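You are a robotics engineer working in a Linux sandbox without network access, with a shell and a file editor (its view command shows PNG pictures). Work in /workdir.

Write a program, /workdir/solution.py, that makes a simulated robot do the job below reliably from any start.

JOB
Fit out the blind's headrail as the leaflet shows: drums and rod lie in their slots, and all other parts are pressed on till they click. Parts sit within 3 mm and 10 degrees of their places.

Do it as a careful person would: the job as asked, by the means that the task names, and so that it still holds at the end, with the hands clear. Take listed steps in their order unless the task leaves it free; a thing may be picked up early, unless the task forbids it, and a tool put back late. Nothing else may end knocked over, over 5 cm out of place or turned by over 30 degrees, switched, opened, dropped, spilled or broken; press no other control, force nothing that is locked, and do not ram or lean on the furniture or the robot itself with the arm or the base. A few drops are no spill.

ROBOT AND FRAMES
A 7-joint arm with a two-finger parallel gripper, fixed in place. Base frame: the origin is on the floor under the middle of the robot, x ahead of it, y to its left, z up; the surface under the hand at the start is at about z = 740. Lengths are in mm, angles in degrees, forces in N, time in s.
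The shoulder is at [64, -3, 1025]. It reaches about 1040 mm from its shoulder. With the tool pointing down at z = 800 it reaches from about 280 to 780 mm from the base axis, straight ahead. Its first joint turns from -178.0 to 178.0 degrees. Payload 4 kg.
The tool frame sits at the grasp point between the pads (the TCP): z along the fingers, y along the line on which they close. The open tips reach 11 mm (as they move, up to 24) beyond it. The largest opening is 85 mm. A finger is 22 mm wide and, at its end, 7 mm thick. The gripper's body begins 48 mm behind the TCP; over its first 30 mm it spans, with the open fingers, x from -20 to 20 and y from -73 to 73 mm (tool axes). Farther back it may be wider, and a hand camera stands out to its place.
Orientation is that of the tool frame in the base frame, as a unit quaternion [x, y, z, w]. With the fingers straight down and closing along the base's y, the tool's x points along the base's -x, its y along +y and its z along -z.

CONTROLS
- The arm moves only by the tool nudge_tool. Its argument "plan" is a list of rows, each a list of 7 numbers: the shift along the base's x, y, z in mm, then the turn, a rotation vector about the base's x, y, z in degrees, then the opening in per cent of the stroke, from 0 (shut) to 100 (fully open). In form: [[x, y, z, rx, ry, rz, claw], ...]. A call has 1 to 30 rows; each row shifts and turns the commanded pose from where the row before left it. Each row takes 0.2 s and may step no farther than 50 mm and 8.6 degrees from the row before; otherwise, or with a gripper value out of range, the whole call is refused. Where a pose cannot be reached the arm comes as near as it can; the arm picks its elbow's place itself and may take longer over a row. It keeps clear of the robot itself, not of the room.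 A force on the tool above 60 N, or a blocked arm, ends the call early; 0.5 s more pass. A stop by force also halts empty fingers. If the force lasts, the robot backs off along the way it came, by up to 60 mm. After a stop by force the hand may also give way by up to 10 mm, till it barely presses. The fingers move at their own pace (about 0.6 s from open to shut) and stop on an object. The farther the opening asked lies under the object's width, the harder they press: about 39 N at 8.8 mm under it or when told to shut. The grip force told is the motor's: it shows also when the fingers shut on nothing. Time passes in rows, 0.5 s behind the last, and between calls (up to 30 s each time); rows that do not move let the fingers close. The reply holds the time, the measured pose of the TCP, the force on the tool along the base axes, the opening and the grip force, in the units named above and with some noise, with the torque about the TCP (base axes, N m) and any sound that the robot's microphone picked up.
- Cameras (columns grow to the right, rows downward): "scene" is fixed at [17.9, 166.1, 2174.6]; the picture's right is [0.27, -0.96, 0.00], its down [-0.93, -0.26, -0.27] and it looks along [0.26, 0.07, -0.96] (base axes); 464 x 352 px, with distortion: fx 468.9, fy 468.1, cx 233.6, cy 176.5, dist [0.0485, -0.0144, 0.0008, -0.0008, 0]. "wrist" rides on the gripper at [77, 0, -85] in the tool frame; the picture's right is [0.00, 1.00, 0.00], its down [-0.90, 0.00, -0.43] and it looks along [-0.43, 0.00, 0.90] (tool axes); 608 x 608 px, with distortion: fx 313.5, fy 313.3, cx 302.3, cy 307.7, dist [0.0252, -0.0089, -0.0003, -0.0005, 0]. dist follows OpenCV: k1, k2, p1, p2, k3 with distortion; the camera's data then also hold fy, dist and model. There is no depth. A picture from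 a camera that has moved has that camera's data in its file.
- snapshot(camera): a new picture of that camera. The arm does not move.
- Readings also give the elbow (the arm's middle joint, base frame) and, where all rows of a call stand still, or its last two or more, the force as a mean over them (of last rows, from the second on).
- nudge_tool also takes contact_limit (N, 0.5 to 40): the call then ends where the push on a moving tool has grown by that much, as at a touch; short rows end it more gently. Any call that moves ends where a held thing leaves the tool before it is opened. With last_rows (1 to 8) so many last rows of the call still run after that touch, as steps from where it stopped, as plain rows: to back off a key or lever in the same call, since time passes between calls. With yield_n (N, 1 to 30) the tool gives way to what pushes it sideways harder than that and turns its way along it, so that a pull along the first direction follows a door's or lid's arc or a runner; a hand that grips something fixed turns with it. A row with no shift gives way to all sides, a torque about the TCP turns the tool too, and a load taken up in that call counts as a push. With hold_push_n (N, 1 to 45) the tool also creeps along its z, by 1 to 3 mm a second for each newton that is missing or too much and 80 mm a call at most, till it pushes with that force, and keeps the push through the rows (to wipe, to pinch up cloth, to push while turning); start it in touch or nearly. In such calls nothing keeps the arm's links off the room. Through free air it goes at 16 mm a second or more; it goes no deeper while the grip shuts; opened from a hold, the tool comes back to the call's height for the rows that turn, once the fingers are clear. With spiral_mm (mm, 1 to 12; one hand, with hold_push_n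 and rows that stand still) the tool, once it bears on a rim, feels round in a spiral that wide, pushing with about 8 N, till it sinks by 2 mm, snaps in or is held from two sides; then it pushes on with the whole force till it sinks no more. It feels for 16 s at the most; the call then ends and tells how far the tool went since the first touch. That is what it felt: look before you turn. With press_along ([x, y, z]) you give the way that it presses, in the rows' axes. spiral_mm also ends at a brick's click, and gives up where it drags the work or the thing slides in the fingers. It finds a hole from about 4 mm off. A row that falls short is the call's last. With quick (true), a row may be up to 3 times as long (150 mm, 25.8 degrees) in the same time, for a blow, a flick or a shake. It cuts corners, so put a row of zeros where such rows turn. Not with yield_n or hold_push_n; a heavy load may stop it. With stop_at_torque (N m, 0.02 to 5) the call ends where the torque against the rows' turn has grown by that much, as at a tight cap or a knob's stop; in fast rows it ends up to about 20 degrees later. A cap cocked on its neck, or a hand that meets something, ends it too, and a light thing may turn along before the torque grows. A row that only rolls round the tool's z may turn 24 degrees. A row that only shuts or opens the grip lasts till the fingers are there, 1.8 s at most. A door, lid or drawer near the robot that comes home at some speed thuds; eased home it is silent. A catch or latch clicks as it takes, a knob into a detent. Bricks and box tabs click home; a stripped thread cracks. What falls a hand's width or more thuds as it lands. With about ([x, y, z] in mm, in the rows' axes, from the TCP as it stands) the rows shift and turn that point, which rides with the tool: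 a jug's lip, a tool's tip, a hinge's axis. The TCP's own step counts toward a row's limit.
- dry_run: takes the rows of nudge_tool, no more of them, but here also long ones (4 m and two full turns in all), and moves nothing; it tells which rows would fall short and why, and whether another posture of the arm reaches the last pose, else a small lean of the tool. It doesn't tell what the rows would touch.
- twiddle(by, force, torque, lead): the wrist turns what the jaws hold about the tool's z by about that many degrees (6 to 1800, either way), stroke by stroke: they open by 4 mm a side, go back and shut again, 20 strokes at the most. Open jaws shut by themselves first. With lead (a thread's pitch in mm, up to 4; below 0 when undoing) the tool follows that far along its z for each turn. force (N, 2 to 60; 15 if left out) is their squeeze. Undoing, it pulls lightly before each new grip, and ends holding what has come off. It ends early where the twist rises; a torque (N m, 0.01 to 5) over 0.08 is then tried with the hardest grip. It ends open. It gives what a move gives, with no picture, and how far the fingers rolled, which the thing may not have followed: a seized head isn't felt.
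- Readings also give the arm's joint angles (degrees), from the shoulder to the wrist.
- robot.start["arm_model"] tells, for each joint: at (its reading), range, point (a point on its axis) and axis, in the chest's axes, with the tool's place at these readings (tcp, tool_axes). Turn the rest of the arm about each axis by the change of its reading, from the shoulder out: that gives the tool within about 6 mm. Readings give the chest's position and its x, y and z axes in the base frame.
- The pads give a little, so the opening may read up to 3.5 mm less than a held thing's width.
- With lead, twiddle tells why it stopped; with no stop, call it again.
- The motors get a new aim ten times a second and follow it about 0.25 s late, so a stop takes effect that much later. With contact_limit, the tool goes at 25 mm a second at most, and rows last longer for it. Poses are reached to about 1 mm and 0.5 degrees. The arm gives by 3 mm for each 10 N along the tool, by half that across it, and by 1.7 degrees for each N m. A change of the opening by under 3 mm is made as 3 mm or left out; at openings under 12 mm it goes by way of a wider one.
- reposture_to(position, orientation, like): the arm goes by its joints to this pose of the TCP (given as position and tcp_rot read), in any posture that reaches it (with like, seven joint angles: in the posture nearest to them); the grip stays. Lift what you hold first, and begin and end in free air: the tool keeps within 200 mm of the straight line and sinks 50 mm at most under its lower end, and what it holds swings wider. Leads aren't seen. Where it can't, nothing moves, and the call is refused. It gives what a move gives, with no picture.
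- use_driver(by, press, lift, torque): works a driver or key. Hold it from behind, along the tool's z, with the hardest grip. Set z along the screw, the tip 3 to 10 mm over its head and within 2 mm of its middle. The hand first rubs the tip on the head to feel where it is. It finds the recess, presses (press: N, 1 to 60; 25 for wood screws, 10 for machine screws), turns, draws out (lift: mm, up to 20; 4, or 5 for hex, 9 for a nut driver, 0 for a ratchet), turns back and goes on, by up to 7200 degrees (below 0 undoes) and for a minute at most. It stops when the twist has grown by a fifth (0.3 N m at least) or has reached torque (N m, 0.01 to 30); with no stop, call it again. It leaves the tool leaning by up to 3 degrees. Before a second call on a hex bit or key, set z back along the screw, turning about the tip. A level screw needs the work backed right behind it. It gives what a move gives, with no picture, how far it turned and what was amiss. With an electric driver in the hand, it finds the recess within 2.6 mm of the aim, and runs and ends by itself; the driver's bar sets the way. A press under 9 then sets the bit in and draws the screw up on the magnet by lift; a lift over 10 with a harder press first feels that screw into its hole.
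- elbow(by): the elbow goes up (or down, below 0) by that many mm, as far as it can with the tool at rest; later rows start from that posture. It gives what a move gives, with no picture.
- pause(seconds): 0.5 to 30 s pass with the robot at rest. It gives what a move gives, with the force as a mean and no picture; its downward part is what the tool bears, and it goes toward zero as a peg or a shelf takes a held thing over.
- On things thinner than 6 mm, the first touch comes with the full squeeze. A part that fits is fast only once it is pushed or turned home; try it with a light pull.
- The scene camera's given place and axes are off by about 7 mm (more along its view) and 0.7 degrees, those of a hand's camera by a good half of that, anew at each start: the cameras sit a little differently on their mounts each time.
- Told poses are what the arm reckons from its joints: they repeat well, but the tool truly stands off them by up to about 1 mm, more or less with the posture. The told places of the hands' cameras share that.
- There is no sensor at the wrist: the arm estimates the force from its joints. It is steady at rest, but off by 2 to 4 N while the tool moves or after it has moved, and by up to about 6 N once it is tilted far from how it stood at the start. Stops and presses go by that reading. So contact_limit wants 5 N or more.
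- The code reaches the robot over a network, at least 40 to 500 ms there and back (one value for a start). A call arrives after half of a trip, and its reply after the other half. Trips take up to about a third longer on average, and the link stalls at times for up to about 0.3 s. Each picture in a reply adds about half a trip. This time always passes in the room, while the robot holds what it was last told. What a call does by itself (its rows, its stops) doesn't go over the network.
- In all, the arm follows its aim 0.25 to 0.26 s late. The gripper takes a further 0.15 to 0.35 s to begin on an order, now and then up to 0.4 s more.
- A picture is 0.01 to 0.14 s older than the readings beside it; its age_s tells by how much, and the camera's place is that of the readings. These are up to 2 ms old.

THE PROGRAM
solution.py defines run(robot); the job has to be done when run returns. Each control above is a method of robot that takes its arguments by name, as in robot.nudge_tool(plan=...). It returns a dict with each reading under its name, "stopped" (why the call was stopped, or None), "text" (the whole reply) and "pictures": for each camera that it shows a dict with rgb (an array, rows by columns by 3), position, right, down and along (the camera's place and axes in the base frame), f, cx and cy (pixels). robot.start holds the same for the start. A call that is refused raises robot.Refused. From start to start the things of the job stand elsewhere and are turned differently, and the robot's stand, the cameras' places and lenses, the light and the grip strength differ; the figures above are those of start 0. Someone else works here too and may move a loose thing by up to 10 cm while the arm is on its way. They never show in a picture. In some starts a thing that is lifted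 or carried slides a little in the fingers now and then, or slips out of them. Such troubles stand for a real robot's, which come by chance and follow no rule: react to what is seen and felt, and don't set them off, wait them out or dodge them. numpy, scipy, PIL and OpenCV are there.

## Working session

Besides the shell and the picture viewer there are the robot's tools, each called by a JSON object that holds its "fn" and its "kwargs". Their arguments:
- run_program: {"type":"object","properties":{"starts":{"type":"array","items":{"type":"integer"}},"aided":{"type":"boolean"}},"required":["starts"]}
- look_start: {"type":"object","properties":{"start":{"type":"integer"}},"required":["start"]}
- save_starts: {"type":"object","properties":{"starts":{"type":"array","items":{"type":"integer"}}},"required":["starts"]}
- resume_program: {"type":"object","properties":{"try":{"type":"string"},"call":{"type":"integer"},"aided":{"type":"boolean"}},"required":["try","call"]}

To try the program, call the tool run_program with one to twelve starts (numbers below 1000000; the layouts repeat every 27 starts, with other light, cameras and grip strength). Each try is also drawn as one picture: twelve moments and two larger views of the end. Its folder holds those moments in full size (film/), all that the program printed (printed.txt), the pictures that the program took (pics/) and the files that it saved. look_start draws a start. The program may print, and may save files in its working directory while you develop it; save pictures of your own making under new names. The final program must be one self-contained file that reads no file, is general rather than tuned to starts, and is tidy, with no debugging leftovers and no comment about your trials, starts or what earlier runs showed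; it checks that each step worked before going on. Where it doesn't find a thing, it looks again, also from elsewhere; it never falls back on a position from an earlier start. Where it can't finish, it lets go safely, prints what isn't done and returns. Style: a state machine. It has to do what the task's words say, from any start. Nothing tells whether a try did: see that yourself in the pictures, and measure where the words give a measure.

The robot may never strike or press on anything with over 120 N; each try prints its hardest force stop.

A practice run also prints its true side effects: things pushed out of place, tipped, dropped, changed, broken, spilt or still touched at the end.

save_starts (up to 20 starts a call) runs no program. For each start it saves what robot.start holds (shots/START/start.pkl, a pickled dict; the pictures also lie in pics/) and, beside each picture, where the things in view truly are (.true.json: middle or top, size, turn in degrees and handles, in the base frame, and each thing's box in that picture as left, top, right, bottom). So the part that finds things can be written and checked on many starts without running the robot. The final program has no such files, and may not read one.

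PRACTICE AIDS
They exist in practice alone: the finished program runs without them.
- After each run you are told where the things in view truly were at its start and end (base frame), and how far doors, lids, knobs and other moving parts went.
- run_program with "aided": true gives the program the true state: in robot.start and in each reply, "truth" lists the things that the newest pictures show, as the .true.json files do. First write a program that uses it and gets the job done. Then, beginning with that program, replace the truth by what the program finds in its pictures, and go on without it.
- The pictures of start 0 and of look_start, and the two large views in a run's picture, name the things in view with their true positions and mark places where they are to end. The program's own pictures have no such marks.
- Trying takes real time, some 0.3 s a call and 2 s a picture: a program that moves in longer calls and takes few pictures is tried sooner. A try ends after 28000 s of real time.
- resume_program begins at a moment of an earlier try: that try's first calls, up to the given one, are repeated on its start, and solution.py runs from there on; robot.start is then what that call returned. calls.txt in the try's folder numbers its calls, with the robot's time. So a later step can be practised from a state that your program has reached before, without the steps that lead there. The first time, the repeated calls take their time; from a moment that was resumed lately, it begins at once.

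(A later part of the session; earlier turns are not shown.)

```bash
cd /workdir && cat src/50_arm.py src/55_pilot.py
```

```text
# ----------------------------------------------------------------------------------------- arm

class Kinematics:
    """The arm's joints and the tool's pose, from the model that the robot tells."""

    def __init__(self, start):
        model = start['arm_model']
        chest = np.eye(4)
        chest[:3] = np.c_[np.transpose(start['chest axes']), start['chest position']]
        self.zero, self.limits = np.array(model['at']), np.array(model['range'])
        self.limits[0] = -135, 100      # the robot's body stands behind the arm, to its left
        self.points = apply(chest, model['point'])
        self.axes = unit(model['axis']) @ chest[:3, :3].T
        axes = np.array(model['tool_axes'])
        self.tool = chest @ frame(model['tcp'], axes[2], axes[0])
        self.shoulder = self.points[1]
        self.wrist = apply(inv(self.tool), self.points[5])

    def forward(self, joints):
        """The tool's pose, and the place and axis of each joint."""
        rotation, offset, points, axes = np.eye(3), np.zeros(3), [], []
        for axis, point, angle in zip(self.axes, self.points, np.radians(joints - self.zero)):
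            points.append(rotation @ point + offset)
            axes.append(rotation @ axis)
            rotation = rotation @ cv2.Rodrigues(axis * angle)[0]
            offset = points[-1] - rotation @ point
        pose = np.eye(4)
        pose[:3] = np.c_[rotation, offset]
        return pose @ self.tool, np.array(points), np.array(axes)

    def solve(self, goal, joints):
        """The joints near these that reach a pose with the upper arm's roll kept, or None."""
        joints, free = np.array(joints, float), [0, 1, 3, 4, 5, 6]
        for _ in range(30):
            pose, points, axes = self.forward(joints)
            error = np.r_[(goal - pose)[:3, 3] / 300,
                          cv2.Rodrigues(goal[:3, :3] @ pose[:3, :3].T)[0].ravel()]
            if norm(error) < 1e-3:
                return (joints + 180) % 360 - 180
            rates = np.c_[np.cross(axes, pose[:3, 3] - points) / 300, axes][free].T
            step = rates.T @ np.linalg.solve(rates @ rates.T + 1e-3 * np.eye(6), error)
            joints[free] += np.degrees(step * min(1, 0.8 / abs(step).max()))
        return None

    def strain(self, joints):
        """How awkward a posture is: near a limit, stretched out, or with a straight wrist."""
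        if joints is None:
            return np.inf
        room = np.minimum(joints - self.limits[:, 0], self.limits[:, 1] - joints)
        if room.min() < 4 or joints[3] < 12:
            return np.inf
        return (np.maximum(20 - room, 0).sum() + max(35 - joints[3], 0)
                + max(20 - abs(joints[5]), 0) + 0.2 * abs(joints[2])) / 20

    def within_reach(self, goal):
        wrist = apply(goal, self.wrist) - self.shoulder
        return norm(wrist) < 730 and norm(wrist[:2]) > 230

    def follow(self, joints, path):
        """The postures along a path of poses, and the greatest strain on it."""
        postures, strain = [], self.strain(joints)
        for pose in path:
            joints, before = self.solve(pose, joints), joints
            strain = max(strain, self.strain(joints))
            if strain == np.inf or abs(joints - before).max() > 50:
                return postures, np.inf
            postures.append(joints)
        return postures, strain

    def posture(self, goal, then=()):
        """The easiest joints for a pose from which the arm can go on along a path, and their strain."""
        best = None, np.inf
        if all(self.within_reach(pose) for pose in (goal, *then)):
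            wrist = apply(goal, self.wrist) - self.points[0]
            heading = np.degrees(np.arctan2(wrist[1], wrist[0])) * self.axes[0, 2]
            for roll in (0, 25, -25, 50, -50):
                joints = self.solve(goal, [heading, 35, roll, 85, 0, 60, 0])
                if joints is None:
                    continue
                flipped = (joints * [1, 1, 1, 1, 1, -1, 1] + [0, 0, 0, 0, 180, 0, 180] + 180) % 360 - 180
                for joints in (joints, self.solve(goal, flipped)):
                    if self.strain(joints) < best[1]:
                        best = min(best, (joints, self.follow(joints, then)[1]), key=lambda option: option[1])
                if best[1] < 0.3 + 0.01 * abs(roll):
                    break
        return best


def straight_paths(start, end):
    """Poses along the straight line between two, turning the short way round and the long way."""
    line = [pose[:3, 1] * [1, 1, 0] for pose in (start, end)]
    short = np.degrees(np.arctan2(np.cross(*line)[2], np.dot(*line)))
    for yaw in (short, short - 360 * np.sign(short)):
        way = difference(start, moved(end, np.r_[0, 0, 0, -yaw * Z]))
        count = int(max(norm(way[:3]) / 60, (abs(yaw) + norm(way[3:])) / 15)) + 1
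        yield [moved(moved(start, share * way), np.r_[0, 0, 0, share * yaw * Z])
               for share in np.arange(1, count + 1) / count]


class Arm:
    """The robot's controls, and what its last reply told."""

    STROKE = 85.2

    def __init__(self, robot):
        self.robot, self.kinematics = robot, Kinematics(robot.start)
        self.claw = 100.0
        self.clicks = 0             # those heard, less the pops of parts that came off again
        self.note(robot.start)
        self.aim = self.pose        # the commanded pose, from which the rows count
        self.mount = Mount(self.pose, robot.start['pictures']['wrist'])

    def note(self, reply):
        self.pose = shift(reply['position'])
        self.pose[:3, :3] = Rotation.from_quat(reply['tcp_rot']).as_matrix()
        self.joints, self.opening = np.array(reply['joint angles']), reply['opening']
        self.force = np.array(reply.get('mean force', reply['force']))
        self.stopped = reply['stopped']
        heard = reply['text'].partition('heard:')[2].partition('\n')[0]
        self.clicks += heard.count('snap') + heard.count('click') - heard.count('pop')

    def run(self, steps, **options):
        """Run rows of shifts and turns. Tells whether they ran to their end."""
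        for first in range(0, len(steps), 30):
            rows = [[float(value) for value in (*step, self.claw)] for step in steps[first:first + 30]]
            self.note(self.robot.nudge_tool(plan=rows, **options))
            for step in steps[first:first + 30]:
                self.aim = moved(self.aim, np.asarray(step, float))
            if self.stopped:
                self.aim = self.pose
                return False
        return True

    def move(self, *path, pace=30, rest=0, **options):
        """Go straight from pose to pose, by at most pace mm a row. The commanded pose creeps away
        from the sum of the rows, the more the longer they are, so the readings correct it."""
        steps = []
        for start, goal in zip((self.aim, *path), path):
            way = difference(start, goal)
            count = int(max(norm(way[:3]) / pace, norm(way[3:]) / 6)) + 1
            steps += [way / count] * count
        finished = self.run(steps + [np.zeros(6)] * rest, **options)
        trust = min(0.3 + norm(np.sum(np.abs(steps), 0) * [1, 1, 0.2, 5, 5, 5]) / 200, 1)
        self.aim = moved(self.aim, trust * difference(self.aim, self.pose))
        return finished

    def step(self, height, **options):
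        """Go straight up, or down."""
        return self.move(raised(self.aim, height), **options)

    def align(self, goal):
        """Go straight over a pose, at the present height."""
        return self.move(raised(goal, self.aim[2, 3] - goal[2, 3]), rest=1)

    def set_fingers(self, opening):
        """Bring the fingers to an opening, or a little more. At 0 they shut on what is there."""
        self.claw = min(100 * opening / self.STROKE, 100)
        self.run([np.zeros(6)] * 2)
        if self.opening < min(opening, self.STROKE) - 1.5:
            self.claw = min(self.claw + 100 * 3.2 / self.STROKE, 100)
            self.run([np.zeros(6)] * 2)

    def swing(self, joints, goal=None, halvings=3):
        """Go to a posture by the joints, in two halves if the whole way is refused. Tells whether
        the arm got there."""
        goal = self.kinematics.forward(joints)[0] if goal is None else goal
        try:
            self.note(self.robot.reposture_to(
                position=goal[:3, 3].tolist(), like=joints.tolist(),
                orientation=Rotation.from_matrix(goal[:3, :3]).as_quat().tolist()))
        except self.robot.Refused:
            return (halvings > 0 and self.swing((self.joints + joints) / 2, None, halvings - 1)
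                    and self.swing(joints, goal, halvings - 1))
        arrived = norm(difference(self.pose, goal)) < 6
        self.aim = goal if arrived and not self.stopped else self.pose
        return arrived

    def look(self):
        """A new view from the hand. Its camera also tells the tool's pose more finely."""
        view = View(self.robot.snapshot(camera='wrist')['pictures']['wrist'], self.mount, self.opening)
        self.pose = view.tool
        return view

class Pilot:
    """Takes the hand, and what it holds, through free air."""

    FLOOR = TABLE + 50          # a part that has been moved unseen could stand this high
    NOTHING = np.empty((0, 3))
    TURNS, LEANS = (0, 40, -40, 90, -90), (0, 15, -15, 30, -30, 45)     # of the hand for a view, best first

    def __init__(self, arm, world):
        self.arm, self.world, self.kinematics = arm, world, arm.kinematics

    def clear(self, heights, joints, load, pose=None):
        """Whether the forearm, the hand and its load keep off everything in a posture."""
        tool, points, _ = self.kinematics.forward(joints)
        hand = np.vstack([*gripper_skin(round(self.arm.opening)), load])
        forearm = np.linspace(points[3], points[5], 8)[:, None] + grid(*[(-45, 0, 45)] * 2, [-55])
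        return heights.gap(np.vstack([apply(tool if pose is None else pose, hand), *forearm]), 8) > 12

    def legs(self, heights, start, end, load):
        """The postures at which a clear way by the joints is cut into nearly straight legs."""
        path = np.linspace(start, end, int(abs(end - start).max() / 3) + 2)
        if not all(self.clear(heights, joints, load) for joints in path[1:]):
            return None
        places = np.array([self.kinematics.forward(joints)[0][:3, 3] for joints in path])
        stops, first = [], 0
        for last in range(2, len(path)):
            bow = places[first:last + 1] - np.linspace(places[first], places[last], last - first + 1)
            if norm(bow, axis=1).max() > 90 or bow[:, 2].min() < -25:
                first = last - 1
                stops.append(path[first])
        return stops + [end]

    def route(self, heights, end, load):
        """The postures on a clear way, for which the shoulder draws the hand up if need be."""
        start, lift = self.arm.joints, np.array([0, -1, 0, 0, 0, 0.5, 0])
        if not self.clear(heights, end, load):
            return None
        for first, last in ((0, 0), (8, 0), (0, 8), (8, 8), (18, 18), (30, 30), (45, 45)):
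            corners = [start] + [start + first * lift] * (first > 0) + [end + last * lift] * (last > 0) + [end]
            stops = []
            for a, b in zip(corners, corners[1:]):
                legs = self.legs(heights, a, b, load) if b[1] > self.kinematics.limits[1, 0] else None
                if legs is None:
                    break
                stops += legs
            else:
                return stops
        return None

    def direct(self, heights, goal, then, load):
        """A path straight to a pose, raised where it has to be, if the arm's posture allows it."""
        hand = np.vstack([*gripper_skin(round(self.arm.opening)), load])
        for path in straight_paths(self.arm.aim, goal):
            lifts = [0] + [max(24 - heights.gap(apply(pose, hand), 30), 0) for pose in path[:-1]] + [0]
            lifts = np.max([lifts, lifts[1:] + [0], [0] + lifts[:-1]], axis=0)
            path = [raised(pose, lift) for pose, lift in zip([self.arm.aim, *path], lifts)] + [goal]
            postures, strain = self.kinematics.follow(self.arm.joints, [*path, *then])
            if strain < 1.6 and lifts.max() < 120 and all(
                    self.clear(heights, joints, load, pose) for joints, pose in zip(postures[1:], path[1:])):
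                return path
        return None

    def travel(self, goal, then=(), load=NOTHING):
        """Go to a pose, in a posture that suits the path to follow. Tells whether the arm got there."""
        arm, heights = self.arm, self.world.heights(np.zeros(3), 2400, 4, floor=self.FLOOR)
        path = self.direct(heights, goal, then, load)
        if path and (not arm.move(*path) or norm(difference(arm.pose, goal)) < 6):
            return not arm.stopped
        joints, _ = self.kinematics.posture(goal, then)
        stops = self.route(heights, joints, load) if joints is not None else None
        return stops is not None and all(map(arm.swing, stops[:-1])) and arm.swing(joints, goal)

    def over(self, tool, load=NOTHING, clearance=24, floor=FLOOR):
        """The pose straight above another in which the hand and its load are clear of everything."""
        points = apply(tool, np.vstack([*gripper_skin(round(self.arm.opening)), load]))
        gap = self.world.heights(tool[:3, 3], 800, 3, floor=floor).gap(points, 12)
        return raised(tool, max(clearance - gap, 0))

    def rise(self, load=NOTHING):
        """Go straight up into free air."""
        return self.arm.move(self.over(self.arm.aim, load), pace=12)

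    def viewpoints(self, target, distance, turns=TURNS, leans=LEANS, way=None):
        """Tool poses from which the hand camera has a target clear of the fingers, easiest first.
        The fingers lean along a way, by default away from the robot."""
        way = unit((target - self.kinematics.shoulder) * [1, 1, 0]) if way is None else way
        eye = self.arm.mount.pose[:3, 3]
        options = [(15 * leans.index(lean) + 4 * turns.index(yaw), lean, yaw) for lean in leans for yaw in turns]
        for _, lean, yaw in sorted(options, key=lambda option: option[0]):
            pose = turn(np.cross(way, Z) * lean) @ turn(Z * yaw) @ frame(np.zeros(3), -Z, way)
            pose = shift(target - apply(pose, eye + distance * unit([-0.14, 0, 1]))) @ pose
            if self.kinematics.posture(pose)[1] < 1.5:
                yield pose

    def look_at(self, target, distance, **ways):
        """A view of a target from about this far, or from farther where that is blocked."""
        for farther in (0, 60, 140):
            for pose in self.viewpoints(target, distance + farther, **ways):
                if self.travel(pose):
                    return self.arm.look()
        return None
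```

```bash
cd /workdir && cat src/60_planner.py
```

```text
# ------------------------------------------------------------------------------------ planning

@dataclass(eq=False)
class Grip:
    tool: np.ndarray            # the tool's pose in the part's frame
    width: float
    cost: float
    flat: bool                  # the pads lie on flat faces; in a mere pinch the part may turn


@dataclass(frozen=True)
class Room:
    """How much room a grip is to have, and what it costs to make do with that."""
    slack: float                # how much wider than the part the fingers open
    margin: float               # from the fingers' sides to other things
    under: float                # from their tips down to other things
    cost: float = 0.0


ROOMS = Room(16, 4, 2.5), Room(9, 2, 2, 2.0), Room(6, 1, 1.5, 6.0)
RAIL_ROOMS = Room(6, 2.5, 3.2), Room(6, 1, 3.2, 2.0)
LEAST_ROOM = Room(5, 0.5, 1.2)
CRAMPED_ROOM = Room(3, 0, 0.5)      # a last resort for a part that has fallen into the rail


@dataclass(eq=False)
class Plan:
    """How to take a part, and the pose to bring it to: its seat, or a place on the table."""
    part: Part
    grip: Grip
    room: Room
    target: np.ndarray
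    seat: tuple = None
    path: list = ()             # of the tool from the grip to the target, if it can go straight
    cost: float = 0.0


def section(shape, axes):
    """Lines through a shape along the y of some axes, a mm apart: their x and z, and the y at
    which they enter and leave."""
    corners = apply(inv(axes), shape.corners)
    low, high = corners.min(0) + 0.4, corners.max(0) - 0.4
    lines = grid(span(low[0], high[0], 1), [0], span(low[2], high[2], 1))
    first, last = np.full(len(lines), np.inf), np.full(len(lines), -np.inf)
    for planes in shape.planes:
        planes = planes @ axes
        rate = np.where(abs(planes[:, 1]) < 1e-9, 1e-9, planes[:, 1])
        reach = -(lines @ planes[:, :3].T + planes[:, 3]) / rate
        enter, leave = reach[:, rate < 0].max(1), reach[:, rate > 0].min(1)
        hit = enter < leave
        first[hit], last[hit] = np.minimum(first, enter)[hit], np.maximum(last, leave)[hit]
    return lines[first < last][:, ::2], first[first < last], last[first < last]


def find_grips(kind, axes, flat):
    """The sound grips on a part with the tool's axes given in its frame, and their mirror images."""
    lines, first, last = section(kind.shape, axes)
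    weight = apply(inv(axes), kind.weight_centre)[::2]
    top, bottom, found = lines[:, 1].min(), lines[:, 1].max(), []
    for x, tip in itertools.product(weight[0] + np.arange(-60, 61, 2),
                                    np.arange(top + 4, min(top + 36, bottom + 5), 1.5)):
        aside, behind = abs(lines[:, 0] - x), tip - lines[:, 1]
        swept, pad = (aside < 12.5) & (behind > -1.5), (aside < 10.5) & (behind > 0.5)
        if pad.sum() < 25:
            continue
        low, high = first[swept].min(), last[swept].max()
        if flat:
            touch = lines[pad & (first < low + 0.2) & (last > high - 0.2)]
            if len(touch) < 25 or norm(touch.std(0)) < 3:
                continue
            cost = max(14 - np.sqrt(len(touch)), 0) / 2 + max(8 - norm(touch.std(0)), 0)
        else:
            sides = lines[pad & (first < low + 0.7)], lines[pad & (last > high - 0.7)]
            if min(map(len, sides)) < 5:
                continue
            touch = np.array([side.mean(0) for side in sides])
            slant = norm(touch[0] - touch[1]) / (high - low)
            if slant > 0.45 or abs(touch[:, 0] - x).max() > 9 or high - low > 68:
                continue
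            cost = 10 * slant + 30 / np.sqrt(pad.sum())
        cost += 0.25 * abs(touch[:, 0].mean() - x) + 0.1 * norm(touch.mean(0) - weight)
        tool = axes @ shift(x, (low + high) / 2, tip - tip_depth(high - low))
        found.append(Grip(tool, high - low, cost, flat))
    return found, [Grip(grip.tool @ turn(Z * 180), grip.width, grip.cost, flat) for grip in found]


def grip_axes(axis, angle):
    """Tool axes that close along one of a part's axes and point at an angle round it."""
    closing, along = np.eye(3)[axis], np.eye(3)[axis - 1]
    return turn(closing * angle) @ frame(np.zeros(3), along, np.cross(closing, along))


@functools.lru_cache(maxsize=None)
def flat_grips(kind, axis, angle):
    return find_grips(kind, grip_axes(axis, angle), True)


class Site:
    """The room for the hand round a part in some pose."""

    def __init__(self, world, part, pose):
        self.pose, middle = pose, apply(pose, part.kind.shape.centre)
        self.others = world.heights(middle, 700, 0.5, without=part)
        self.own = Heights([(part.kind.shape, pose)], middle, 2 * part.kind.shape.radius + 20, 0.5)

    def has_room(self, grip, room):
        """Whether the hand keeps off other things, shut and open."""
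        tool = self.pose @ grip.tool
        if not above_table(tool, grip.width):
            return False
        fingers, rest = gripper_skin(round(grip.width + room.slack))
        return (self.others.gap(apply(tool, fingers), room.margin) > room.under
                and self.others.gap(apply(tool, gripper_skin(round(grip.width))[0]), room.margin) > room.under
                and self.others.gap(apply(tool, rest), room.margin + 2) > room.under + 2)

    def admits(self, grip, room):
        """Whether the hand can come down to a grip and shut."""
        return self.has_room(grip, room) and self.own.gap(
            apply(self.pose @ grip.tool, np.vstack(gripper_skin(round(grip.width + room.slack)))), 1) > 1


def above_table(tool, width):
    """Whether the hand keeps off the bare table."""
    fingers, rest = (shape.corners @ tool[2, :3] for shape in (gripper_shape(round(width)), WRIST_AND_CAMERAS))
    return tool[2, 3] + min(fingers.min() - 2, rest.min() - 8) > TABLE


@dataclass(eq=False)
class Way:
    """Grips with the same axes, for bringing a part to its seat or to a pose on the bare table."""
    cost: float
    grips: list
    pose: np.ndarray
    seat: Site = None
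    room: Room = None

    def admits(self, grip):
        if self.seat:
            return self.seat.admits(grip, self.room)
        return above_table(self.pose @ grip.tool, grip.width)


class Planner:
    """Chooses grips, and places to turn parts over."""

    FITTING = {0: 0, 10: 1, 20: 2, 30: 3}                           # the cost of each lean of the hand
    SHIFTING = {0: 0, 15: 1, 30: 2, 45: 3, 60: 4}
    TURNING = {25: 0, 30: 0.5, 20: 1.5, 60: 1.5, 65: 1.5, 70: 3}
    SWING = 2                                                       # its strain, see straight_carry()
    HANDLING = 10                                                   # the cost of setting a part down once more

    def __init__(self, world, kinematics):
        self.world, self.kinematics = world, kinematics

    def strain(self, tool):
        return self.kinematics.posture(raised(tool, 80), [tool])[1]

    def straight_carry(self, start, end):
        """A straight path up from one pose of the tool and down to another, and its strain.
        Where there is none, the arm has to swing from one posture into another."""
        lifted = raised(start, 80)
        options = [(path, self.kinematics.posture(lifted, path)[1]) for path in
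                   ([start, lifted, *path, end] for path in straight_paths(lifted, raised(end, 80)))]
        path, strain = min(options, key=lambda option: option[1] + 0.01 * len(option[0]))
        if strain < 1.4:
            return path, strain
        return [start], self.SWING + max(self.strain(start), self.strain(end))

    def plans(self, part, seat):
        """Ways to get a part into its seat, or else nearer to that, best first."""
        site = Site(self.world, part, part.pose)
        yield from self.feasible(part, site, seat, [*self.fittings(part, seat), *self.turnings(part)])
        yield from self.feasible(part, site, seat, self.pinches(part))
        if self.world.on_rail(part.middle):
            yield from self.feasible(part, site, seat, self.pinches(part), [CRAMPED_ROOM])

    def flat_ways(self, part, axis, leans):
        """The lists of grips along one of a part's axes, with the cost of their lean."""
        level = min(range(0, 360, 5), key=lambda angle: (part.pose @ grip_axes(axis, angle))[2, 2])
        for lean in {*leans, *(-lean for lean in leans)} if abs(part.up[axis]) < 0.6 else ():
            for grips in flat_grips(part.kind, axis, (level + lean) % 360):
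                yield leans[abs(lean)], grips

    def fittings(self, part, seat):
        for symmetry in part.kind.symmetries if part.up[2] > 0.8 and not part.rough else ():
            place = Site(self.world, part, self.world.rail @ shift(seat) @ symmetry)
            for axis, room in itertools.product((0, 1), RAIL_ROOMS):
                for cost, grips in self.flat_ways(part, axis, self.FITTING):
                    downward = [grip for grip in grips if grip.tool[2, 2] < -0.8]
                    yield Way(cost + room.cost, downward, place.pose, place, room)

    def turnings(self, part):
        kind = part.kind
        for up in kind.ups:
            leans = self.SHIFTING if angle_between(up, part.up) < 60 else self.TURNING
            if kind.turns_left(up) < kind.turns_left(part.up) + (leans is self.SHIFTING):
                for axis in np.flatnonzero(abs(up) < 0.05):
                    for cost, grips in self.flat_ways(part, axis, leans):
                        yield Way(cost + self.HANDLING * (1 + kind.turns_left(up)), grips, kind.resting(up))

    def pinches(self, part):
        rest = part.kind.grounded(shift(-part.middle) @ part.pose)
        for yaw, lean in itertools.product(range(0, 180, 15), (0, 15, -15, 30, -30, 50, -50)):
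            tool = shift(-self.world.rail[:3, 3]) @ self.world.rail @ turn(Z * yaw) @ turn(Y * (180 + lean))
            for grips in find_grips(part.kind, inv(shift(-part.pose[:3, 3]) @ part.pose) @ tool, False):
                yield Way(abs(lean) / 15, grips, rest)

    def feasible(self, part, site, seat, ways, rooms=ROOMS):
        """A plan for each way that has a grip with room at both ends and is in reach, best first."""
        options = [(way.cost + grip.cost + room.cost, way, grip, room)
                   for way in ways for grip in way.grips for room in rooms]
        settled, waiting = set(), []
        for cost, way, grip, room in sorted(options, key=lambda option: option[0]):
            while waiting and waiting[0].cost < cost:
                yield waiting.pop(0)
            if way not in settled and way.admits(grip) and site.admits(grip, room):
                settled.add(way)
                if max(self.strain(place.pose @ grip.tool) for place in (site, way.seat) if place) > 1.6:
                    continue
                target = way.pose if way.seat else self.free_place(part, grip, way.pose)
                if target is not None:
                    path, strain = self.straight_carry(part.pose @ grip.tool, target @ grip.tool)
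                    waiting.append(Plan(part, grip, room, target, way.seat and seat, path, cost + 3 * strain))
                    waiting.sort(key=lambda plan: plan.cost)
        yield from waiting

    def still_suits(self, plan, grip):
        """Whether a part that is held like this can go to the plan's target."""
        tool, part = plan.target @ grip.tool, plan.part
        if self.strain(tool) > 2:
            return False
        if plan.seat:
            return tool[2, 2] < -0.8 and Site(self.world, part, plan.target).has_room(grip, LEAST_ROOM)
        things = self.world.heights(tool[:3, 3], 800, 2, without=part, floor=TABLE - 20)
        hand = apply(tool, np.vstack(gripper_skin(round(grip.width + ROOMS[0].slack))))
        return (above_table(raised(tool, 1.5), grip.width) and things.gap(hand, 4) > 2 and
                (part.kind is ROD or things.gap(apply(plan.target, part.kind.shape.skin(6)), 6) > 0))

    def set_down(self, part, grip):
        """A plan for leaving a part that is in the fingers on the table. Where they stand out
        beyond it, it is let go a little above."""
        kind = part.kind
        ups = sorted(kind.ups, key=lambda up: 60 * kind.turns_left(up) + angle_between(up, -grip.tool[:3, 2]))
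        for height, up in itertools.product((0, 6, 15), ups):
            rest = raised(kind.resting(up), height)
            if above_table(rest @ grip.tool, grip.width) or kind is ROD:
                target = self.free_place(part, grip, rest)
                if target is not None:
                    return Plan(part, grip, ROOMS[0], target)
        raise Trouble('there is no place to set it down')

    def sidestep(self, part):
        """The small level step that takes a part farthest from anything that it could catch on."""
        things = self.world.heights(part.middle, 160, 0.5, without=part)
        outline = apply(part.pose, part.kind.shape.skin(3))
        steps = grid((0, -2.5, 2.5), (0, -2.5, 2.5), [0])
        return steps[np.argmax([min(things.elbow_room(outline + step).min(), 4) for step in steps])][:2]

    def open_ways(self, part):
        """Level ways that take a part away from other things and into easy reach, best first."""
        rail, aside = self.world.rail, apply(inv(self.world.rail), part.middle)[1]
        if self.world.on_rail(part.middle) and abs(aside) < RAIL_INSIDE:
            return [rail[:3, 1] * -10 * np.sign(aside), rail[:3, 0] * 15, rail[:3, 0] * -15]
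        things, ground = self.world.heights(part.middle, 800, 1, without=part), self.world.ground()
        outline, found = apply(part.pose, part.kind.shape.skin(3)), []
        for angle, length in itertools.product(range(0, 360, 20), (60, 20)):
            way = turn(Z * angle)[:3, 0] * length
            rooms = [things.elbow_room(outline + share * way).min() for share in span(0, 1, 6 / length)]
            end = part.middle + way
            before, after = (norm((ground - spot)[:, :2], axis=1).min() for spot in (part.middle, end))
            if min(rooms[1:]) >= np.clip(rooms[0] - 1, 1, 3) and after < max(before, 20):
                found.append((0.5 * max(abs(norm(end[:2]) - 550) - 100, 0) - min(rooms[-1], 50), way))
        return [way for _, way in sorted(found, key=lambda option: option[0])]

    def drags(self, part):
        """Poses in which the shut fingers touch a part's top, each with a way to draw it along."""
        site, (fingers, rest) = Site(self.world, part, part.pose), gripper_skin(0)
        weight = apply(part.pose, part.kind.weight_centre)
        for ahead, way, lean, heading, roll in itertools.product(
                (0, 7), self.open_ways(part)[:4], (0, 20, 40, 55), range(0, 360, 30), range(0, 360, 90)):
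            axes = turn(Z * heading) @ turn(Y * (180 + lean)) @ turn(Z * roll)
            tool = shift(weight + ahead * unit(way)) @ axes @ shift(0, 0, -tip_depth(0))
            tool = raised(tool, -site.own.gap(apply(tool, fingers), 0))
            hand, end = apply(tool, np.vstack([fingers, rest])), shift(way) @ tool
            if (min(site.others.gap(hand + share * way, 3) for share in span(0, 1, 0.2)) > 2
                    and self.kinematics.posture(raised(tool, 60), [tool, end])[1] < 1.5):
                yield tool, way

    def touches(self, part):
        """Poses in which the shut fingers touch the top of a fitted part, the deepest first."""
        things, hand = self.world.heights(part.middle, 400, 0.5), np.vstack(gripper_skin(0))
        tools = [part.pose @ turn(Z * yaw) @ turn(Y * 180) for yaw in range(0, 360, 90)]
        tools = [raised(tool, -things.gap(apply(tool, hand), 1)) for tool in tools]
        return sorted(tools, key=lambda tool: tool[2, 3] + 2 * self.strain(tool))

    def next_grips(self, kind, rest):
        """The best grips for turning over a part that rests like this on a bare table."""
        found = []
        for way in self.turnings(Part(kind, rest)):
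            if kind.turns_left(way.pose[2, :3]) < kind.turns_left(rest[2, :3]):
                found += [min(((way.cost + grip.cost, grip) for grip in way.grips if way.admits(grip)
                               and above_table(rest @ grip.tool, grip.width)),
                              key=lambda option: option[0], default=(np.inf, None))]
        return [grip for _, grip in sorted(found, key=lambda option: option[0])[:2] if grip]

    def free_place(self, part, grip, rest):
        """A pose on the table where the hand can leave a part and take it up again, or None."""
        rail = self.world.rail
        if part.kind is ROD:
            return rail @ shift(ROD_STORE) @ turn(Z * 180 * (part.pose[:3, 0] @ rail[:3, 0] < 0))
        things = self.world.heights(rail[:3, 3], 1800, 3, without=part, floor=TABLE - 20)
        spots = self.world.ground()
        free = things.elbow_room(spots)
        cost = (0.04 * norm(spots - part.middle, axis=1) - np.minimum(free, 80)
                + 0.15 * np.maximum(abs(norm(spots[:, :2], axis=1) - 550) - 100, 0))

        def suits(pose, grip):
            tool = pose @ grip.tool
            hand = apply(tool, np.vstack(gripper_skin(round(grip.width + ROOMS[0].slack))))
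            return self.kinematics.within_reach(tool) and things.gap(hand, 12) > 12 and self.strain(tool) < 0.6

        onward, tried, found = self.next_grips(part.kind, rest), [], []
        heading = (part.pose @ grip.tool)[:3, 1]
        for spot in spots[[k for k in np.argsort(cost) if free[k] > 45]]:
            if len(tried) < 60 and len(found) < 40 and all(norm(spot - other) > 35 for other in tried):
                tried.append(spot)
                poses = [shift(spot[:2], 0) @ turn(Z * yaw) @ rest for yaw in range(0, 360, 20)]
                for pose in sorted(poses, key=lambda pose: -(pose @ grip.tool)[:3, 1] @ heading):
                    if suits(pose, grip) and (not onward or any(suits(pose, other) for other in onward)):
                        if self.straight_carry(part.pose @ grip.tool, pose @ grip.tool)[1] < 0.9:
                            return pose
                        found.append(pose)
        return found[0] if found else None
```

```bash
cd /workdir && cat src/70_job.py
```

```text
# ------------------------------------------------------------------------------ state machine

class State(enum.Enum):
    """Each state is a method of Job, which returns the next state or raises Trouble."""
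    FIND_RAIL = 'find_rail'
    SURVEY = 'survey'
    CHOOSE = 'choose'
    SEARCH = 'search'
    EXAMINE = 'examine'
    APPROACH = 'approach'
    GRASP = 'grasp'
    CARRY = 'carry'
    SET_DOWN = 'set_down'
    DRAG = 'drag'
    LINE_UP = 'line_up'
    INSERT = 'insert'
    VERIFY = 'verify'
    INSPECT = 'inspect'
    RECOVER = 'recover'
    GIVE_UP = 'give_up'
    PARK = 'park'
    DONE = 'done'


class Job:
    TROUBLES_PER_SEAT = 14
    DITHER = ((0, 0), (-0.8, 0), (0.8, 0), (-1.6, 0), (0, 1), (0, -1), (1.6, 0),
              (-0.9, 1), (-0.9, -1), (-2.4, 0))      # along the tool's x and y

    def __init__(self, robot):
        self.arm, self.world = Arm(robot), World()
        self.pilot, self.planner = Pilot(self.arm, self.world), Planner(self.world, self.arm.kinematics)
        pictures = robot.start['pictures']
        self.views = [View(pictures['scene']), View(pictures['wrist'], self.arm.mount, self.arm.opening)]
        self.kind = self.seat = self.part = self.plan = self.goal = self.width = self.offsets = None
        self.lost_at = None         # where a part slipped out, or was not found by the fingers
        self.held = None            # the pose in the tool's frame of the part in the hand
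        self.sure = True            # whether that pose can be trusted
        self.troubles = collections.Counter()       # for each seat
        self.handlings = collections.Counter()      # how often a part was set down, for each seat
        self.bad_spots = []         # where parts lay that gave trouble
        self.empty_spots = []       # where the part in question was looked for in vain
        self.clicks = 0             # the count of clicks at which pressing has worked
        self.disturbed = False      # whether a part was pulled out from among the fitted ones

    def run(self):
        state = State.FIND_RAIL
        while state is not State.DONE:
            try:
                state = getattr(self, state.value)()
            except (Trouble, self.arm.robot.Refused, ValueError, IndexError, cv2.error) as trouble:
                print(f'{self.kind.name if self.kind else "start"}: {trouble}')
                state = self.after_trouble_in(state)

    def after_trouble_in(self, state):
        self.troubles[self.seat] += 1
        self.bad_spots += [self.part.middle] if self.part else []
        if state in (State.GIVE_UP, State.PARK):
            return State.PARK if state is State.GIVE_UP else State.DONE
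        return State.RECOVER if self.tries < self.TROUBLES_PER_SEAT else State.GIVE_UP

    @property
    def tries(self):
        return self.troubles[self.seat]

    def troubles_with(self, part):
        return sum(norm(part.middle - spot) < 20 for spot in self.bad_spots)

    @property
    def load(self):
        """Points on the part in the hand."""
        return apply(self.held, self.kind.shape.skin(6)) if self.held is not None else Pilot.NOTHING

    @property
    def swaying_load(self):
        return np.vstack([apply(turn(Y * tilt), self.load) for tilt in (-8, 8)])

    # ---- getting to know the table

    def find_rail(self):
        world, (scene, first) = self.world, self.views[:2]
        locate_pads([first])
        world.rail = search_rail(self.views)
        if world.rail is None:
            heading = turn(Z * (0, 45, -45, 90, -90)[self.tries % 5])
            self.views += filter(None, [self.pilot.look_at(apply(heading, [550, 0, TABLE]), 550)])
            raise Trouble('the rail is not in sight')
        view = self.pilot.look_at(apply(world.rail, [0, 60, 0]), 500, leans=(15, 0, 30))
        if view is None:
            raise Trouble('there is no view of the rail')
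        yaws = [world.rail @ turn(Z * yaw) for yaw in span(-2.4, 2.4, 0.4)]
        rail = seek([first, view], RAIL, yaws, grid(span(-40, 40, 2.5), span(-40, 40, 2.5), [0]))
        world.rail, support = calibrate([first, view], rail)
        if support.mean() < 0.4:
            self.views.append(view)
            raise Trouble('what was taken for the rail is something else')
        leaflet = search_leaflet([scene, first, view], world.rail @ shift(0, 285, 0), 450, 165, 45, 10)
        world.leaflet = search_leaflet([view], leaflet, 30, 30, 5, 2)
        self.views = [view, first]
        return State.SURVEY

    def survey(self):
        world, views = self.world, []
        for x, y, side in ((-420, -150, 0), (-140, -150, 90), (140, -150, -90), (420, -150, 0),
                           (420, 150, 0), (140, 110, 0), (-140, 110, 0), (-420, 150, 0)):
            turns = sorted(Pilot.TURNS, key=lambda yaw: abs(yaw - side))
            views += filter(None, [self.pilot.look_at(apply(world.rail, [x, y, 0]), 330, turns=turns)])
        world.rail, _ = calibrate(self.views + views, world.rail)
        world.learn_wood(self.views + views)
        world.locate_rod(self.views[:1] + views)
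        for view in views:
            world.observe(view)
        return State.CHOOSE

    def choose(self):
        if self.disturbed or self.arm.clicks < self.world.clicks_due:
            return State.INSPECT
        if not self.world.open_seats():
            return State.PARK
        (self.kind, self.seat), self.part = self.world.open_seats()[0], None
        parts = self.world.loose(self.kind)
        if not parts or self.world.missing(self.kind) and self.tries < 8:
            return State.SEARCH
        place = apply(self.world.rail, self.seat)
        self.part = min(parts, key=lambda part: (
            not self.world.on_rail(part.middle), self.troubles_with(part), part.match.edges < 0.55,
            part.kind.turns_left(part.up), norm(part.middle - place)))
        return State.APPROACH if self.part.examined else State.EXAMINE

    def search(self):
        """Look all over the table, and then into the rail, for missing parts of the kind that is next."""
        world, kind, side = self.world, self.kind, (0, 90, -90)[self.tries % 3]
        spots, distance = grid(span(-540, 540, 220), span(-200, 340, 180), [0]), 300
        if kind is ROD:
            spots, distance = grid((0, -150, 150), (100, -100), [0]), 480
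        spots = apply(world.rail, spots)
        while len(spots) and world.missing(kind):
            nearest = norm(spots - self.arm.pose[:3, 3], axis=1).argmin()
            turns = sorted(Pilot.TURNS, key=lambda yaw: abs(yaw - side))
            self.take_in(self.pilot.look_at(spots[nearest], distance, turns=turns))
            spots = np.delete(spots, nearest, axis=0)
        for x in (0,) if kind is ROD else (-200, 0, 200):
            if world.missing(kind):
                self.search_rail(apply(world.rail, [x, 0, 0]))
        if world.missing(kind):
            raise Trouble('one is not to be seen')
        return State.CHOOSE

    def take_in(self, view):
        if view and self.kind is ROD:
            self.world.locate_rod([view])
        elif view:
            self.world.observe(view)

    def search_rail(self, spot):
        if self.kind is ROD:
            self.world.locate_rod_in_rail(self.look_at_slots(), span(-20, 20, 4), 0.5 - 0.01 * self.tries)
        elif view := self.look_along_rail(np.r_[spot[:2], TABLE + RAIL_FLOOR], 240, (0, 15, -15)):
            self.world.suspect(view, self.kind, spot, self.empty_spots)

    def look_at_slots(self):
        """Views of the places of the rod's ends, aslant across the rail so that its height shows."""
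        rail = self.world.rail
        ends = apply(rail @ shift(ROD.seats[0]), [-170 * X, 170 * X])
        views = [self.pilot.look_at(end, 200, leans=(40, 30, -25, 15), way=rail[:3, 1]) for end in ends]
        if None in views:
            raise Trouble('there is no view of its slots')
        return views

    def look_along_rail(self, target, distance, leans):
        """A view in which the rail's walls hide nothing between them, or None."""
        way = self.world.rail[:3, 0] * np.sign(self.world.rail[:3, 0] @ self.arm.pose[:3, 0])
        return self.pilot.look_at(target, distance, turns=(0, 180), leans=leans, way=way)

    def examine(self):
        """Take a close look at the chosen part from two sides, to tell how it lies."""
        world, part = self.world, self.part
        if part.kind is ROD:
            ends = apply(part.pose, [-190 * X, 190 * X])
            views = [self.pilot.look_at(part.middle, 420, leans=(35, 20)),
                     *(self.pilot.look_at(end, 210) for end in ends)]
            part = world.locate_rod([view for view in views if view])
            if part is None or part.match.edges < 0.5:
                raise Trouble('it is not where it was seen')
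            part.examined = True
            return State.CHOOSE
        turns, views = np.roll((0, 90, -90, 40, -40), -self.tries).tolist(), []
        for leans in ((-15, 0, -30, 15), (30, 45, 15, 0)):
            lean = leans[0] + 5 * (self.tries % 2)
            view = world.on_rail(part.middle) and self.look_along_rail(part.middle, 185, (lean,))
            views += filter(None, [view or self.pilot.look_at(part.middle, 185, turns=turns, leans=leans)])
        found = views and world.study(part, views)
        if not found:
            self.empty_spots.append(part.middle)
            for view in views:
                world.observe(view)
            raise Trouble('it does not lie where it was seen')
        if found.kind is BRACE:
            self.examine_chamfers(found, views)
        return State.CHOOSE

    def examine_chamfers(self, brace, views):
        face = brace.pose[:3, 0]
        views = [view for view in views if abs(unit(view.eye - brace.middle) @ face) > 0.55]
        if not views and abs(face[2]) < 0.9:
            way = unit(face * [1, 1, 0]) * np.sign(face @ brace.middle)
            view = self.pilot.look_at(brace.middle, 185, turns=(0, 180), leans=(45, -45, -35), way=way)
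            views += filter(None, [view])
        if views:
            self.world.orient_brace(brace, views)

    # ---- taking a part

    def approach(self):
        """Choose a grip, go over the part, and see that it still lies as planned."""
        arm, world, part = self.arm, self.world, self.part
        failed = self.troubles_with(part) // 2
        for self.plan in itertools.islice(self.planner.plans(part, self.seat), failed, failed + 6):
            tool = part.pose @ self.plan.grip.tool
            arm.set_fingers(self.plan.grip.width + self.plan.room.slack)
            if self.pilot.travel(self.pilot.over(tool), self.plan.path):
                break
        else:
            return State.DRAG
        before = part.pose
        world.observe(arm.look())
        if part not in world.parts or norm(difference(before, part.pose) * [1, 1, 1, 0.5, 0.5, 0.5]) > 5:
            raise Trouble('it has moved')
        room = self.plan.room
        room = room if room is CRAMPED_ROOM else replace(LEAST_ROOM, slack=room.slack)
        if not Site(world, part, part.pose).admits(self.plan.grip, room):
            raise Trouble('something is in the way')
        return State.GRASP

    def grasp(self):
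        arm, part, grip = self.arm, self.part, self.plan.grip
        tool = part.pose @ grip.tool
        arm.align(tool)
        arm.move(self.pilot.over(tool, clearance=6, floor=TABLE), pace=12)
        arm.move(tool, pace=4, contact_limit=10)
        if norm(difference(arm.pose, tool)[:3]) > 2:
            part.examined = False
            raise Trouble('the fingers met something on their way down')
        arm.set_fingers(0)
        if not -3 < arm.opening - grip.width < 3 if grip.flat else arm.opening < 4:
            arm.set_fingers(grip.width + self.plan.room.slack)
            self.world.parts.remove(part)
            self.lost_at = part.middle
            raise Trouble('the fingers did not shut on it as planned')
        error = difference(np.eye(4), inv(arm.pose) @ tool)
        self.width, self.held = arm.opening, twist(error * [1, 0, 1, 0, 1, 0]) @ inv(grip.tool)
        self.sure, self.offsets = not part.rough, itertools.cycle(self.DITHER)
        self.disturbed |= self.world.on_rail(part.middle)
        self.world.parts.remove(part)
        arm.step(3, pace=1.5)
        arm.move(shift(self.planner.sidestep(part), 3) @ arm.aim, pace=2)
        self.pilot.rise(self.swaying_load)
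        self.check_hold()
        return State.CARRY

    def check_hold(self):
        if self.arm.stopped:
            self.arm.run([np.zeros(6)] * 4)
        if self.arm.opening < min(0.5 * self.width, 3.5):
            self.lost_at, self.held = apply(self.arm.pose @ self.held, self.kind.shape.centre), None
            raise Trouble('it slipped out of the fingers')

    def track(self):
        """See whether the part has slid in the fingers. Returns the view. Small changes are left
        out, since the part showed better on the table than it does between the pads."""
        self.check_hold()
        view = self.arm.look()
        evidence = self.world.evidence(view)
        seen = evidence.held_part(Part(self.kind, view.tool @ self.held), self.world.near(view.eye))
        middle = self.held @ shift(self.kind.shape.centre)
        change = difference(np.eye(4), inv(view.tool @ middle) @ seen.pose @ shift(self.kind.shape.centre))
        if self.kind is ROD:        # its ends are out of sight
            change *= [0, 1, 1, 0, 0, 1]
        if seen.match.edges > 0.45 and (norm(change[:3]) > 1.7 or norm(change[3:]) > 4):
            self.held = middle @ twist(change) @ shift(-self.kind.shape.centre)
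        self.sure &= seen.match.edges > 0.45 - 0.03 * self.tries
        return view

    def grip_as_it_is(self):
        return Grip(inv(self.held), self.width, 0, self.plan.grip.flat)

    def plan_holds(self):
        return (self.sure or not self.plan.seat) and self.planner.still_suits(self.plan, self.grip_as_it_is())

    def carry(self):
        """Take the part over its target. If the grip no longer suits that, choose another."""
        for attempt in range(4):
            tool = self.plan.target @ inv(self.held)
            arrived = self.pilot.travel(self.pilot.over(tool, self.swaying_load), [tool], self.swaying_load)
            self.check_hold()
            if not arrived:
                raise Trouble('the hand cannot get to where it is to go')
            view = self.track()
            self.world.observe(view, [(self.kind.shape, view.tool @ self.held)])
            if not self.plan_holds() and (self.plan.seat or attempt < 2):
                self.troubles[self.seat] += bool(self.plan.seat)
                self.plan_set_down()
            elif norm(difference(tool, self.plan.target @ inv(self.held))[3:]) < 15:
                return State.LINE_UP if self.plan.seat else State.SET_DOWN
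        raise Trouble('it keeps moving in the fingers')

    def plan_set_down(self):
        self.plan = self.planner.set_down(Part(self.kind, self.arm.pose @ self.held), self.grip_as_it_is())

    def let_go(self, slack):
        """Open the fingers and go up. The part stays where it is."""
        self.check_hold()
        self.part = Part(self.kind, self.arm.pose @ self.held, self.part.match)
        self.world.parts.append(self.part)
        self.held = None
        self.arm.set_fingers(self.width + slack)
        self.arm.step(10, pace=4)
        self.pilot.rise()

    def set_down(self):
        arm, target = self.arm, self.plan.target
        tool = target @ inv(self.held)
        arm.align(tool)
        if arm.move(raised(tool, 6), pace=5, contact_limit=9):
            arm.move(raised(tool, -1.5), pace=1.5, contact_limit=6)
        self.check_hold()
        if arm.pose[2, 3] - tool[2, 3] > (15 if self.sure else 45):
            raise Trouble('it touched down too early')
        self.let_go(ROOMS[0].slack)
        place = shift(self.part.middle - apply(target, self.kind.shape.centre)) @ target
        self.part.pose = target if self.kind is ROD else self.kind.grounded(place)
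        self.world.observe(arm.look())
        self.handlings[self.seat] += 1
        if self.handlings[self.seat] > 5:
            raise Trouble('it has been set down again and again')
        return State.CHOOSE

    def drag(self):
        """Draw a part that the fingers cannot get round into the open, with their tips on its top."""
        arm, part = self.arm, self.part
        arm.set_fingers(0)
        for tool, way in itertools.islice(self.planner.drags(part), 4):
            if self.pilot.travel(self.pilot.over(tool), [tool, shift(way) @ tool]):
                if arm.move(raised(tool, 8), pace=8, contact_limit=9):
                    arm.move(raised(tool, -4), pace=1.5, contact_limit=6)
                    arm.step(-1.5)
                    arm.move(shift(way) @ arm.aim, pace=4, contact_limit=20)
                    part.pose = shift(way) @ part.pose
                break
        part.examined = False
        raise Trouble('the hand cannot get round it')

    # ---- fitting it

    def rail_as_seen(self, view, held=()):
        """The rail's pose, fitted to its nearest edges, which makes up for the arm's small errors."""
        rail, others = self.world.rail, [*self.world.bodies()[3:], *held]
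        return fit([view], RAIL, rail, (1, 1, 0.5, 0.05, 0.05, 0.1), rail, others, MEDIUM, 260)[0]

    def line_up(self):
        """Bring the part just over its seat, by sight."""
        arm, world = self.arm, self.world
        seat = inv(world.rail) @ self.plan.target
        self.goal = self.plan.target @ inv(self.held)
        for _ in range(3):
            arm.align(self.goal)
            arm.move(self.pilot.over(self.goal, self.load, 7, TABLE), pace=5, rest=1, contact_limit=10)
            view = self.track()
            if not self.plan_holds():
                raise Trouble('it has moved in the fingers')
            rail = self.rail_as_seen(view, [(self.kind.shape, view.tool @ self.held)])
            self.goal = rail @ seat @ inv(self.held)
            if norm(difference(arm.pose, self.goal)[[0, 1, 3, 4, 5]]) < 1.5:
                break
        return State.INSERT

    def insert(self):
        """Lower the part into its seat. Where it catches, try a little aside."""
        arm, axes = self.arm, frame(np.zeros(3), Z, self.goal[:3, 0])[:3, :2]
        self.clicks, idle, held = max(arm.clicks, self.world.clicks_due) + 1, arm.force[2], self.held
        for offset in itertools.islice(self.offsets, len(self.DITHER)):
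            goal = shift(axes @ offset) @ self.goal
            arm.align(goal)
            height = self.lower(goal)
            self.check_hold()
            if height < (4.5 if self.kind.pressed else 3.5):
                if self.kind.pressed and not self.press(idle):
                    self.try_by_pulling()
                self.let_go(RAIL_ROOMS[0].slack)
                return State.VERIFY
            arm.step(5, pace=2.5)
            self.track()
            if self.held is not held:
                raise Trouble('it has moved in the fingers')
        self.sure &= self.kind is not ROD       # it may have slid along itself
        raise Trouble('it does not go in')

    def lower(self, goal):
        """Go down until something is touched. Returns the height that is left."""
        arm = self.arm
        if arm.aim[2, 3] < goal[2, 3] + 16 or arm.move(raised(goal, 14), pace=3, contact_limit=8):
            arm.move(raised(goal, -1), pace=1.5, contact_limit=7)
        return arm.pose[2, 3] - goal[2, 3]

    def press(self, idle):
        """Press down bit by bit until it clicks, then ease off. Tells whether it clicked."""
        arm, top, pushed = self.arm, self.arm.pose[2, 3], 0
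        while arm.clicks < self.clicks and arm.force[2] - idle < 30 and pushed < 20:
            pushed += 2
            if not arm.run([[0, 0, -1, 0, 0, 0]] * 2 + [np.zeros(6)] * 2):
                break
        clicked = arm.clicks >= self.clicks
        if pushed:
            arm.run([[0, 0, (pushed - top + arm.pose[2, 3]) / 2, 0, 0, 0]] * 2 + [np.zeros(6)] * 2)
        return clicked

    def try_by_pulling(self):
        bottom = self.arm.pose[2, 3]
        if self.arm.step(8, pace=1.5, contact_limit=8) or self.arm.pose[2, 3] > bottom + 1.5:
            self.sure = False
            raise Trouble('it does not click')

    def verify(self):
        """See that the part lies in its seat. A click vouches for one that is hard to see."""
        part, target = self.part, self.plan.target
        if part.kind is ROD:
            self.world.locate_rod_in_rail(self.look_at_slots())
        elif self.lies_at(part, target, self.arm.look()) or self.arm.clicks >= self.clicks:
            part.pose, part.seat, self.empty_spots = target, self.seat, []
        if (self.kind, self.seat) in self.world.open_seats():
            raise Trouble('it does not lie in its seat')
        return State.CHOOSE

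    def lies_at(self, part, target, view):
        shape, world = part.kind.shape, self.world
        expected = self.rail_as_seen(view) @ inv(world.rail) @ target
        others = world.near(part.middle, part)
        seen, support = fit([view], shape, expected, (1.5, 1.5, 1.5, 3, 3, 3), target, others, MEDIUM)
        off = norm(apply(seen, shape.corners) - apply(expected, shape.corners), axis=1).max()
        return off < 4.5 and support.sum() > 0.45 * len(support) + 5

    # ---- when something has gone wrong, and at the end

    def inspect(self):
        """After a pop or a disturbance: press home what has come unclicked, and take what is out
        of its seat for loose."""
        arm, world, self.disturbed = self.arm, self.world, False
        for part in sorted(world.topmost(), key=lambda part: norm(part.middle - arm.pose[:3, 3])):
            if arm.clicks < world.clicks_due or not part.kind.pressed:
                view = self.look_along_rail(part.middle, 185, (0, 15, -15))
                if view and not self.lies_at(part, part.pose, view):
                    part.seat, part.examined, part.rough = None, False, True
                elif arm.clicks < world.clicks_due:
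                    self.press_again(part)
        if not world.open_seats([ROD]) and len(world.open_seats([CLIP])) == len(CLIP.seats):
            world.locate_rod_in_rail(self.look_at_slots(), span(-20, 20, 4))
        if arm.clicks < world.clicks_due:
            arm.clicks = world.clicks_due
            print('Not sure: one of the fitted parts may not be clicked home')
        return State.CHOOSE

    def press_again(self, part):
        arm, self.clicks = self.arm, self.world.clicks_due
        arm.set_fingers(0)
        for tool in self.planner.touches(part):
            if self.pilot.travel(self.pilot.over(tool), [tool]):
                idle = arm.force[2]
                arm.align(tool)
                if self.lower(raised(tool, -2)) < 8:
                    self.press(idle)
                self.pilot.rise()
                return

    def recover(self):
        if self.world.leaflet is None:
            return State.FIND_RAIL
        if self.held is not None:
            self.check_hold()
        self.pilot.rise(self.swaying_load)
        if self.held is not None:
            self.track()
            if self.tries % 3 == 0 or not self.plan.seat or not self.sure:
                self.plan_set_down()
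            return State.CARRY
        if self.lost_at is not None:
            spot, self.lost_at, known = self.lost_at, None, self.world.loose(self.kind)
            self.take_in(self.pilot.look_at(np.r_[spot[:2], TABLE], 480 if self.kind is ROD else 280))
            if self.world.on_rail(spot) and set(self.world.loose(self.kind)) <= set(known):
                self.search_rail(spot)
        return State.CHOOSE

    def give_up(self):
        """Leave what the hand holds on the table, or else on whatever is under it."""
        print('Not done:', ', '.join(kind.name for kind, _ in self.world.open_seats()))
        if self.held is not None:
            try:
                self.pilot.rise(self.swaying_load)
                self.plan_set_down()
                self.carry()
                self.set_down()
            except Trouble:
                if self.held is not None:
                    self.arm.step(TABLE - apply(self.arm.aim, self.load)[:, 2].min(), pace=5, contact_limit=8)
                    self.arm.set_fingers(self.width + RAIL_ROOMS[0].slack)
        return State.PARK

    def park(self):
        """Take the hand well clear, to where it overlooks the work."""
        self.pilot.rise()
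        self.arm.step(60)
        if self.world.leaflet is not None:
            for pose in self.pilot.viewpoints(self.world.rail[:3, 3], 360, way=self.world.rail[:3, 1]):
                if self.pilot.travel(pose):
                    break
        return State.DONE


def run(robot):
    Job(robot).run()
```

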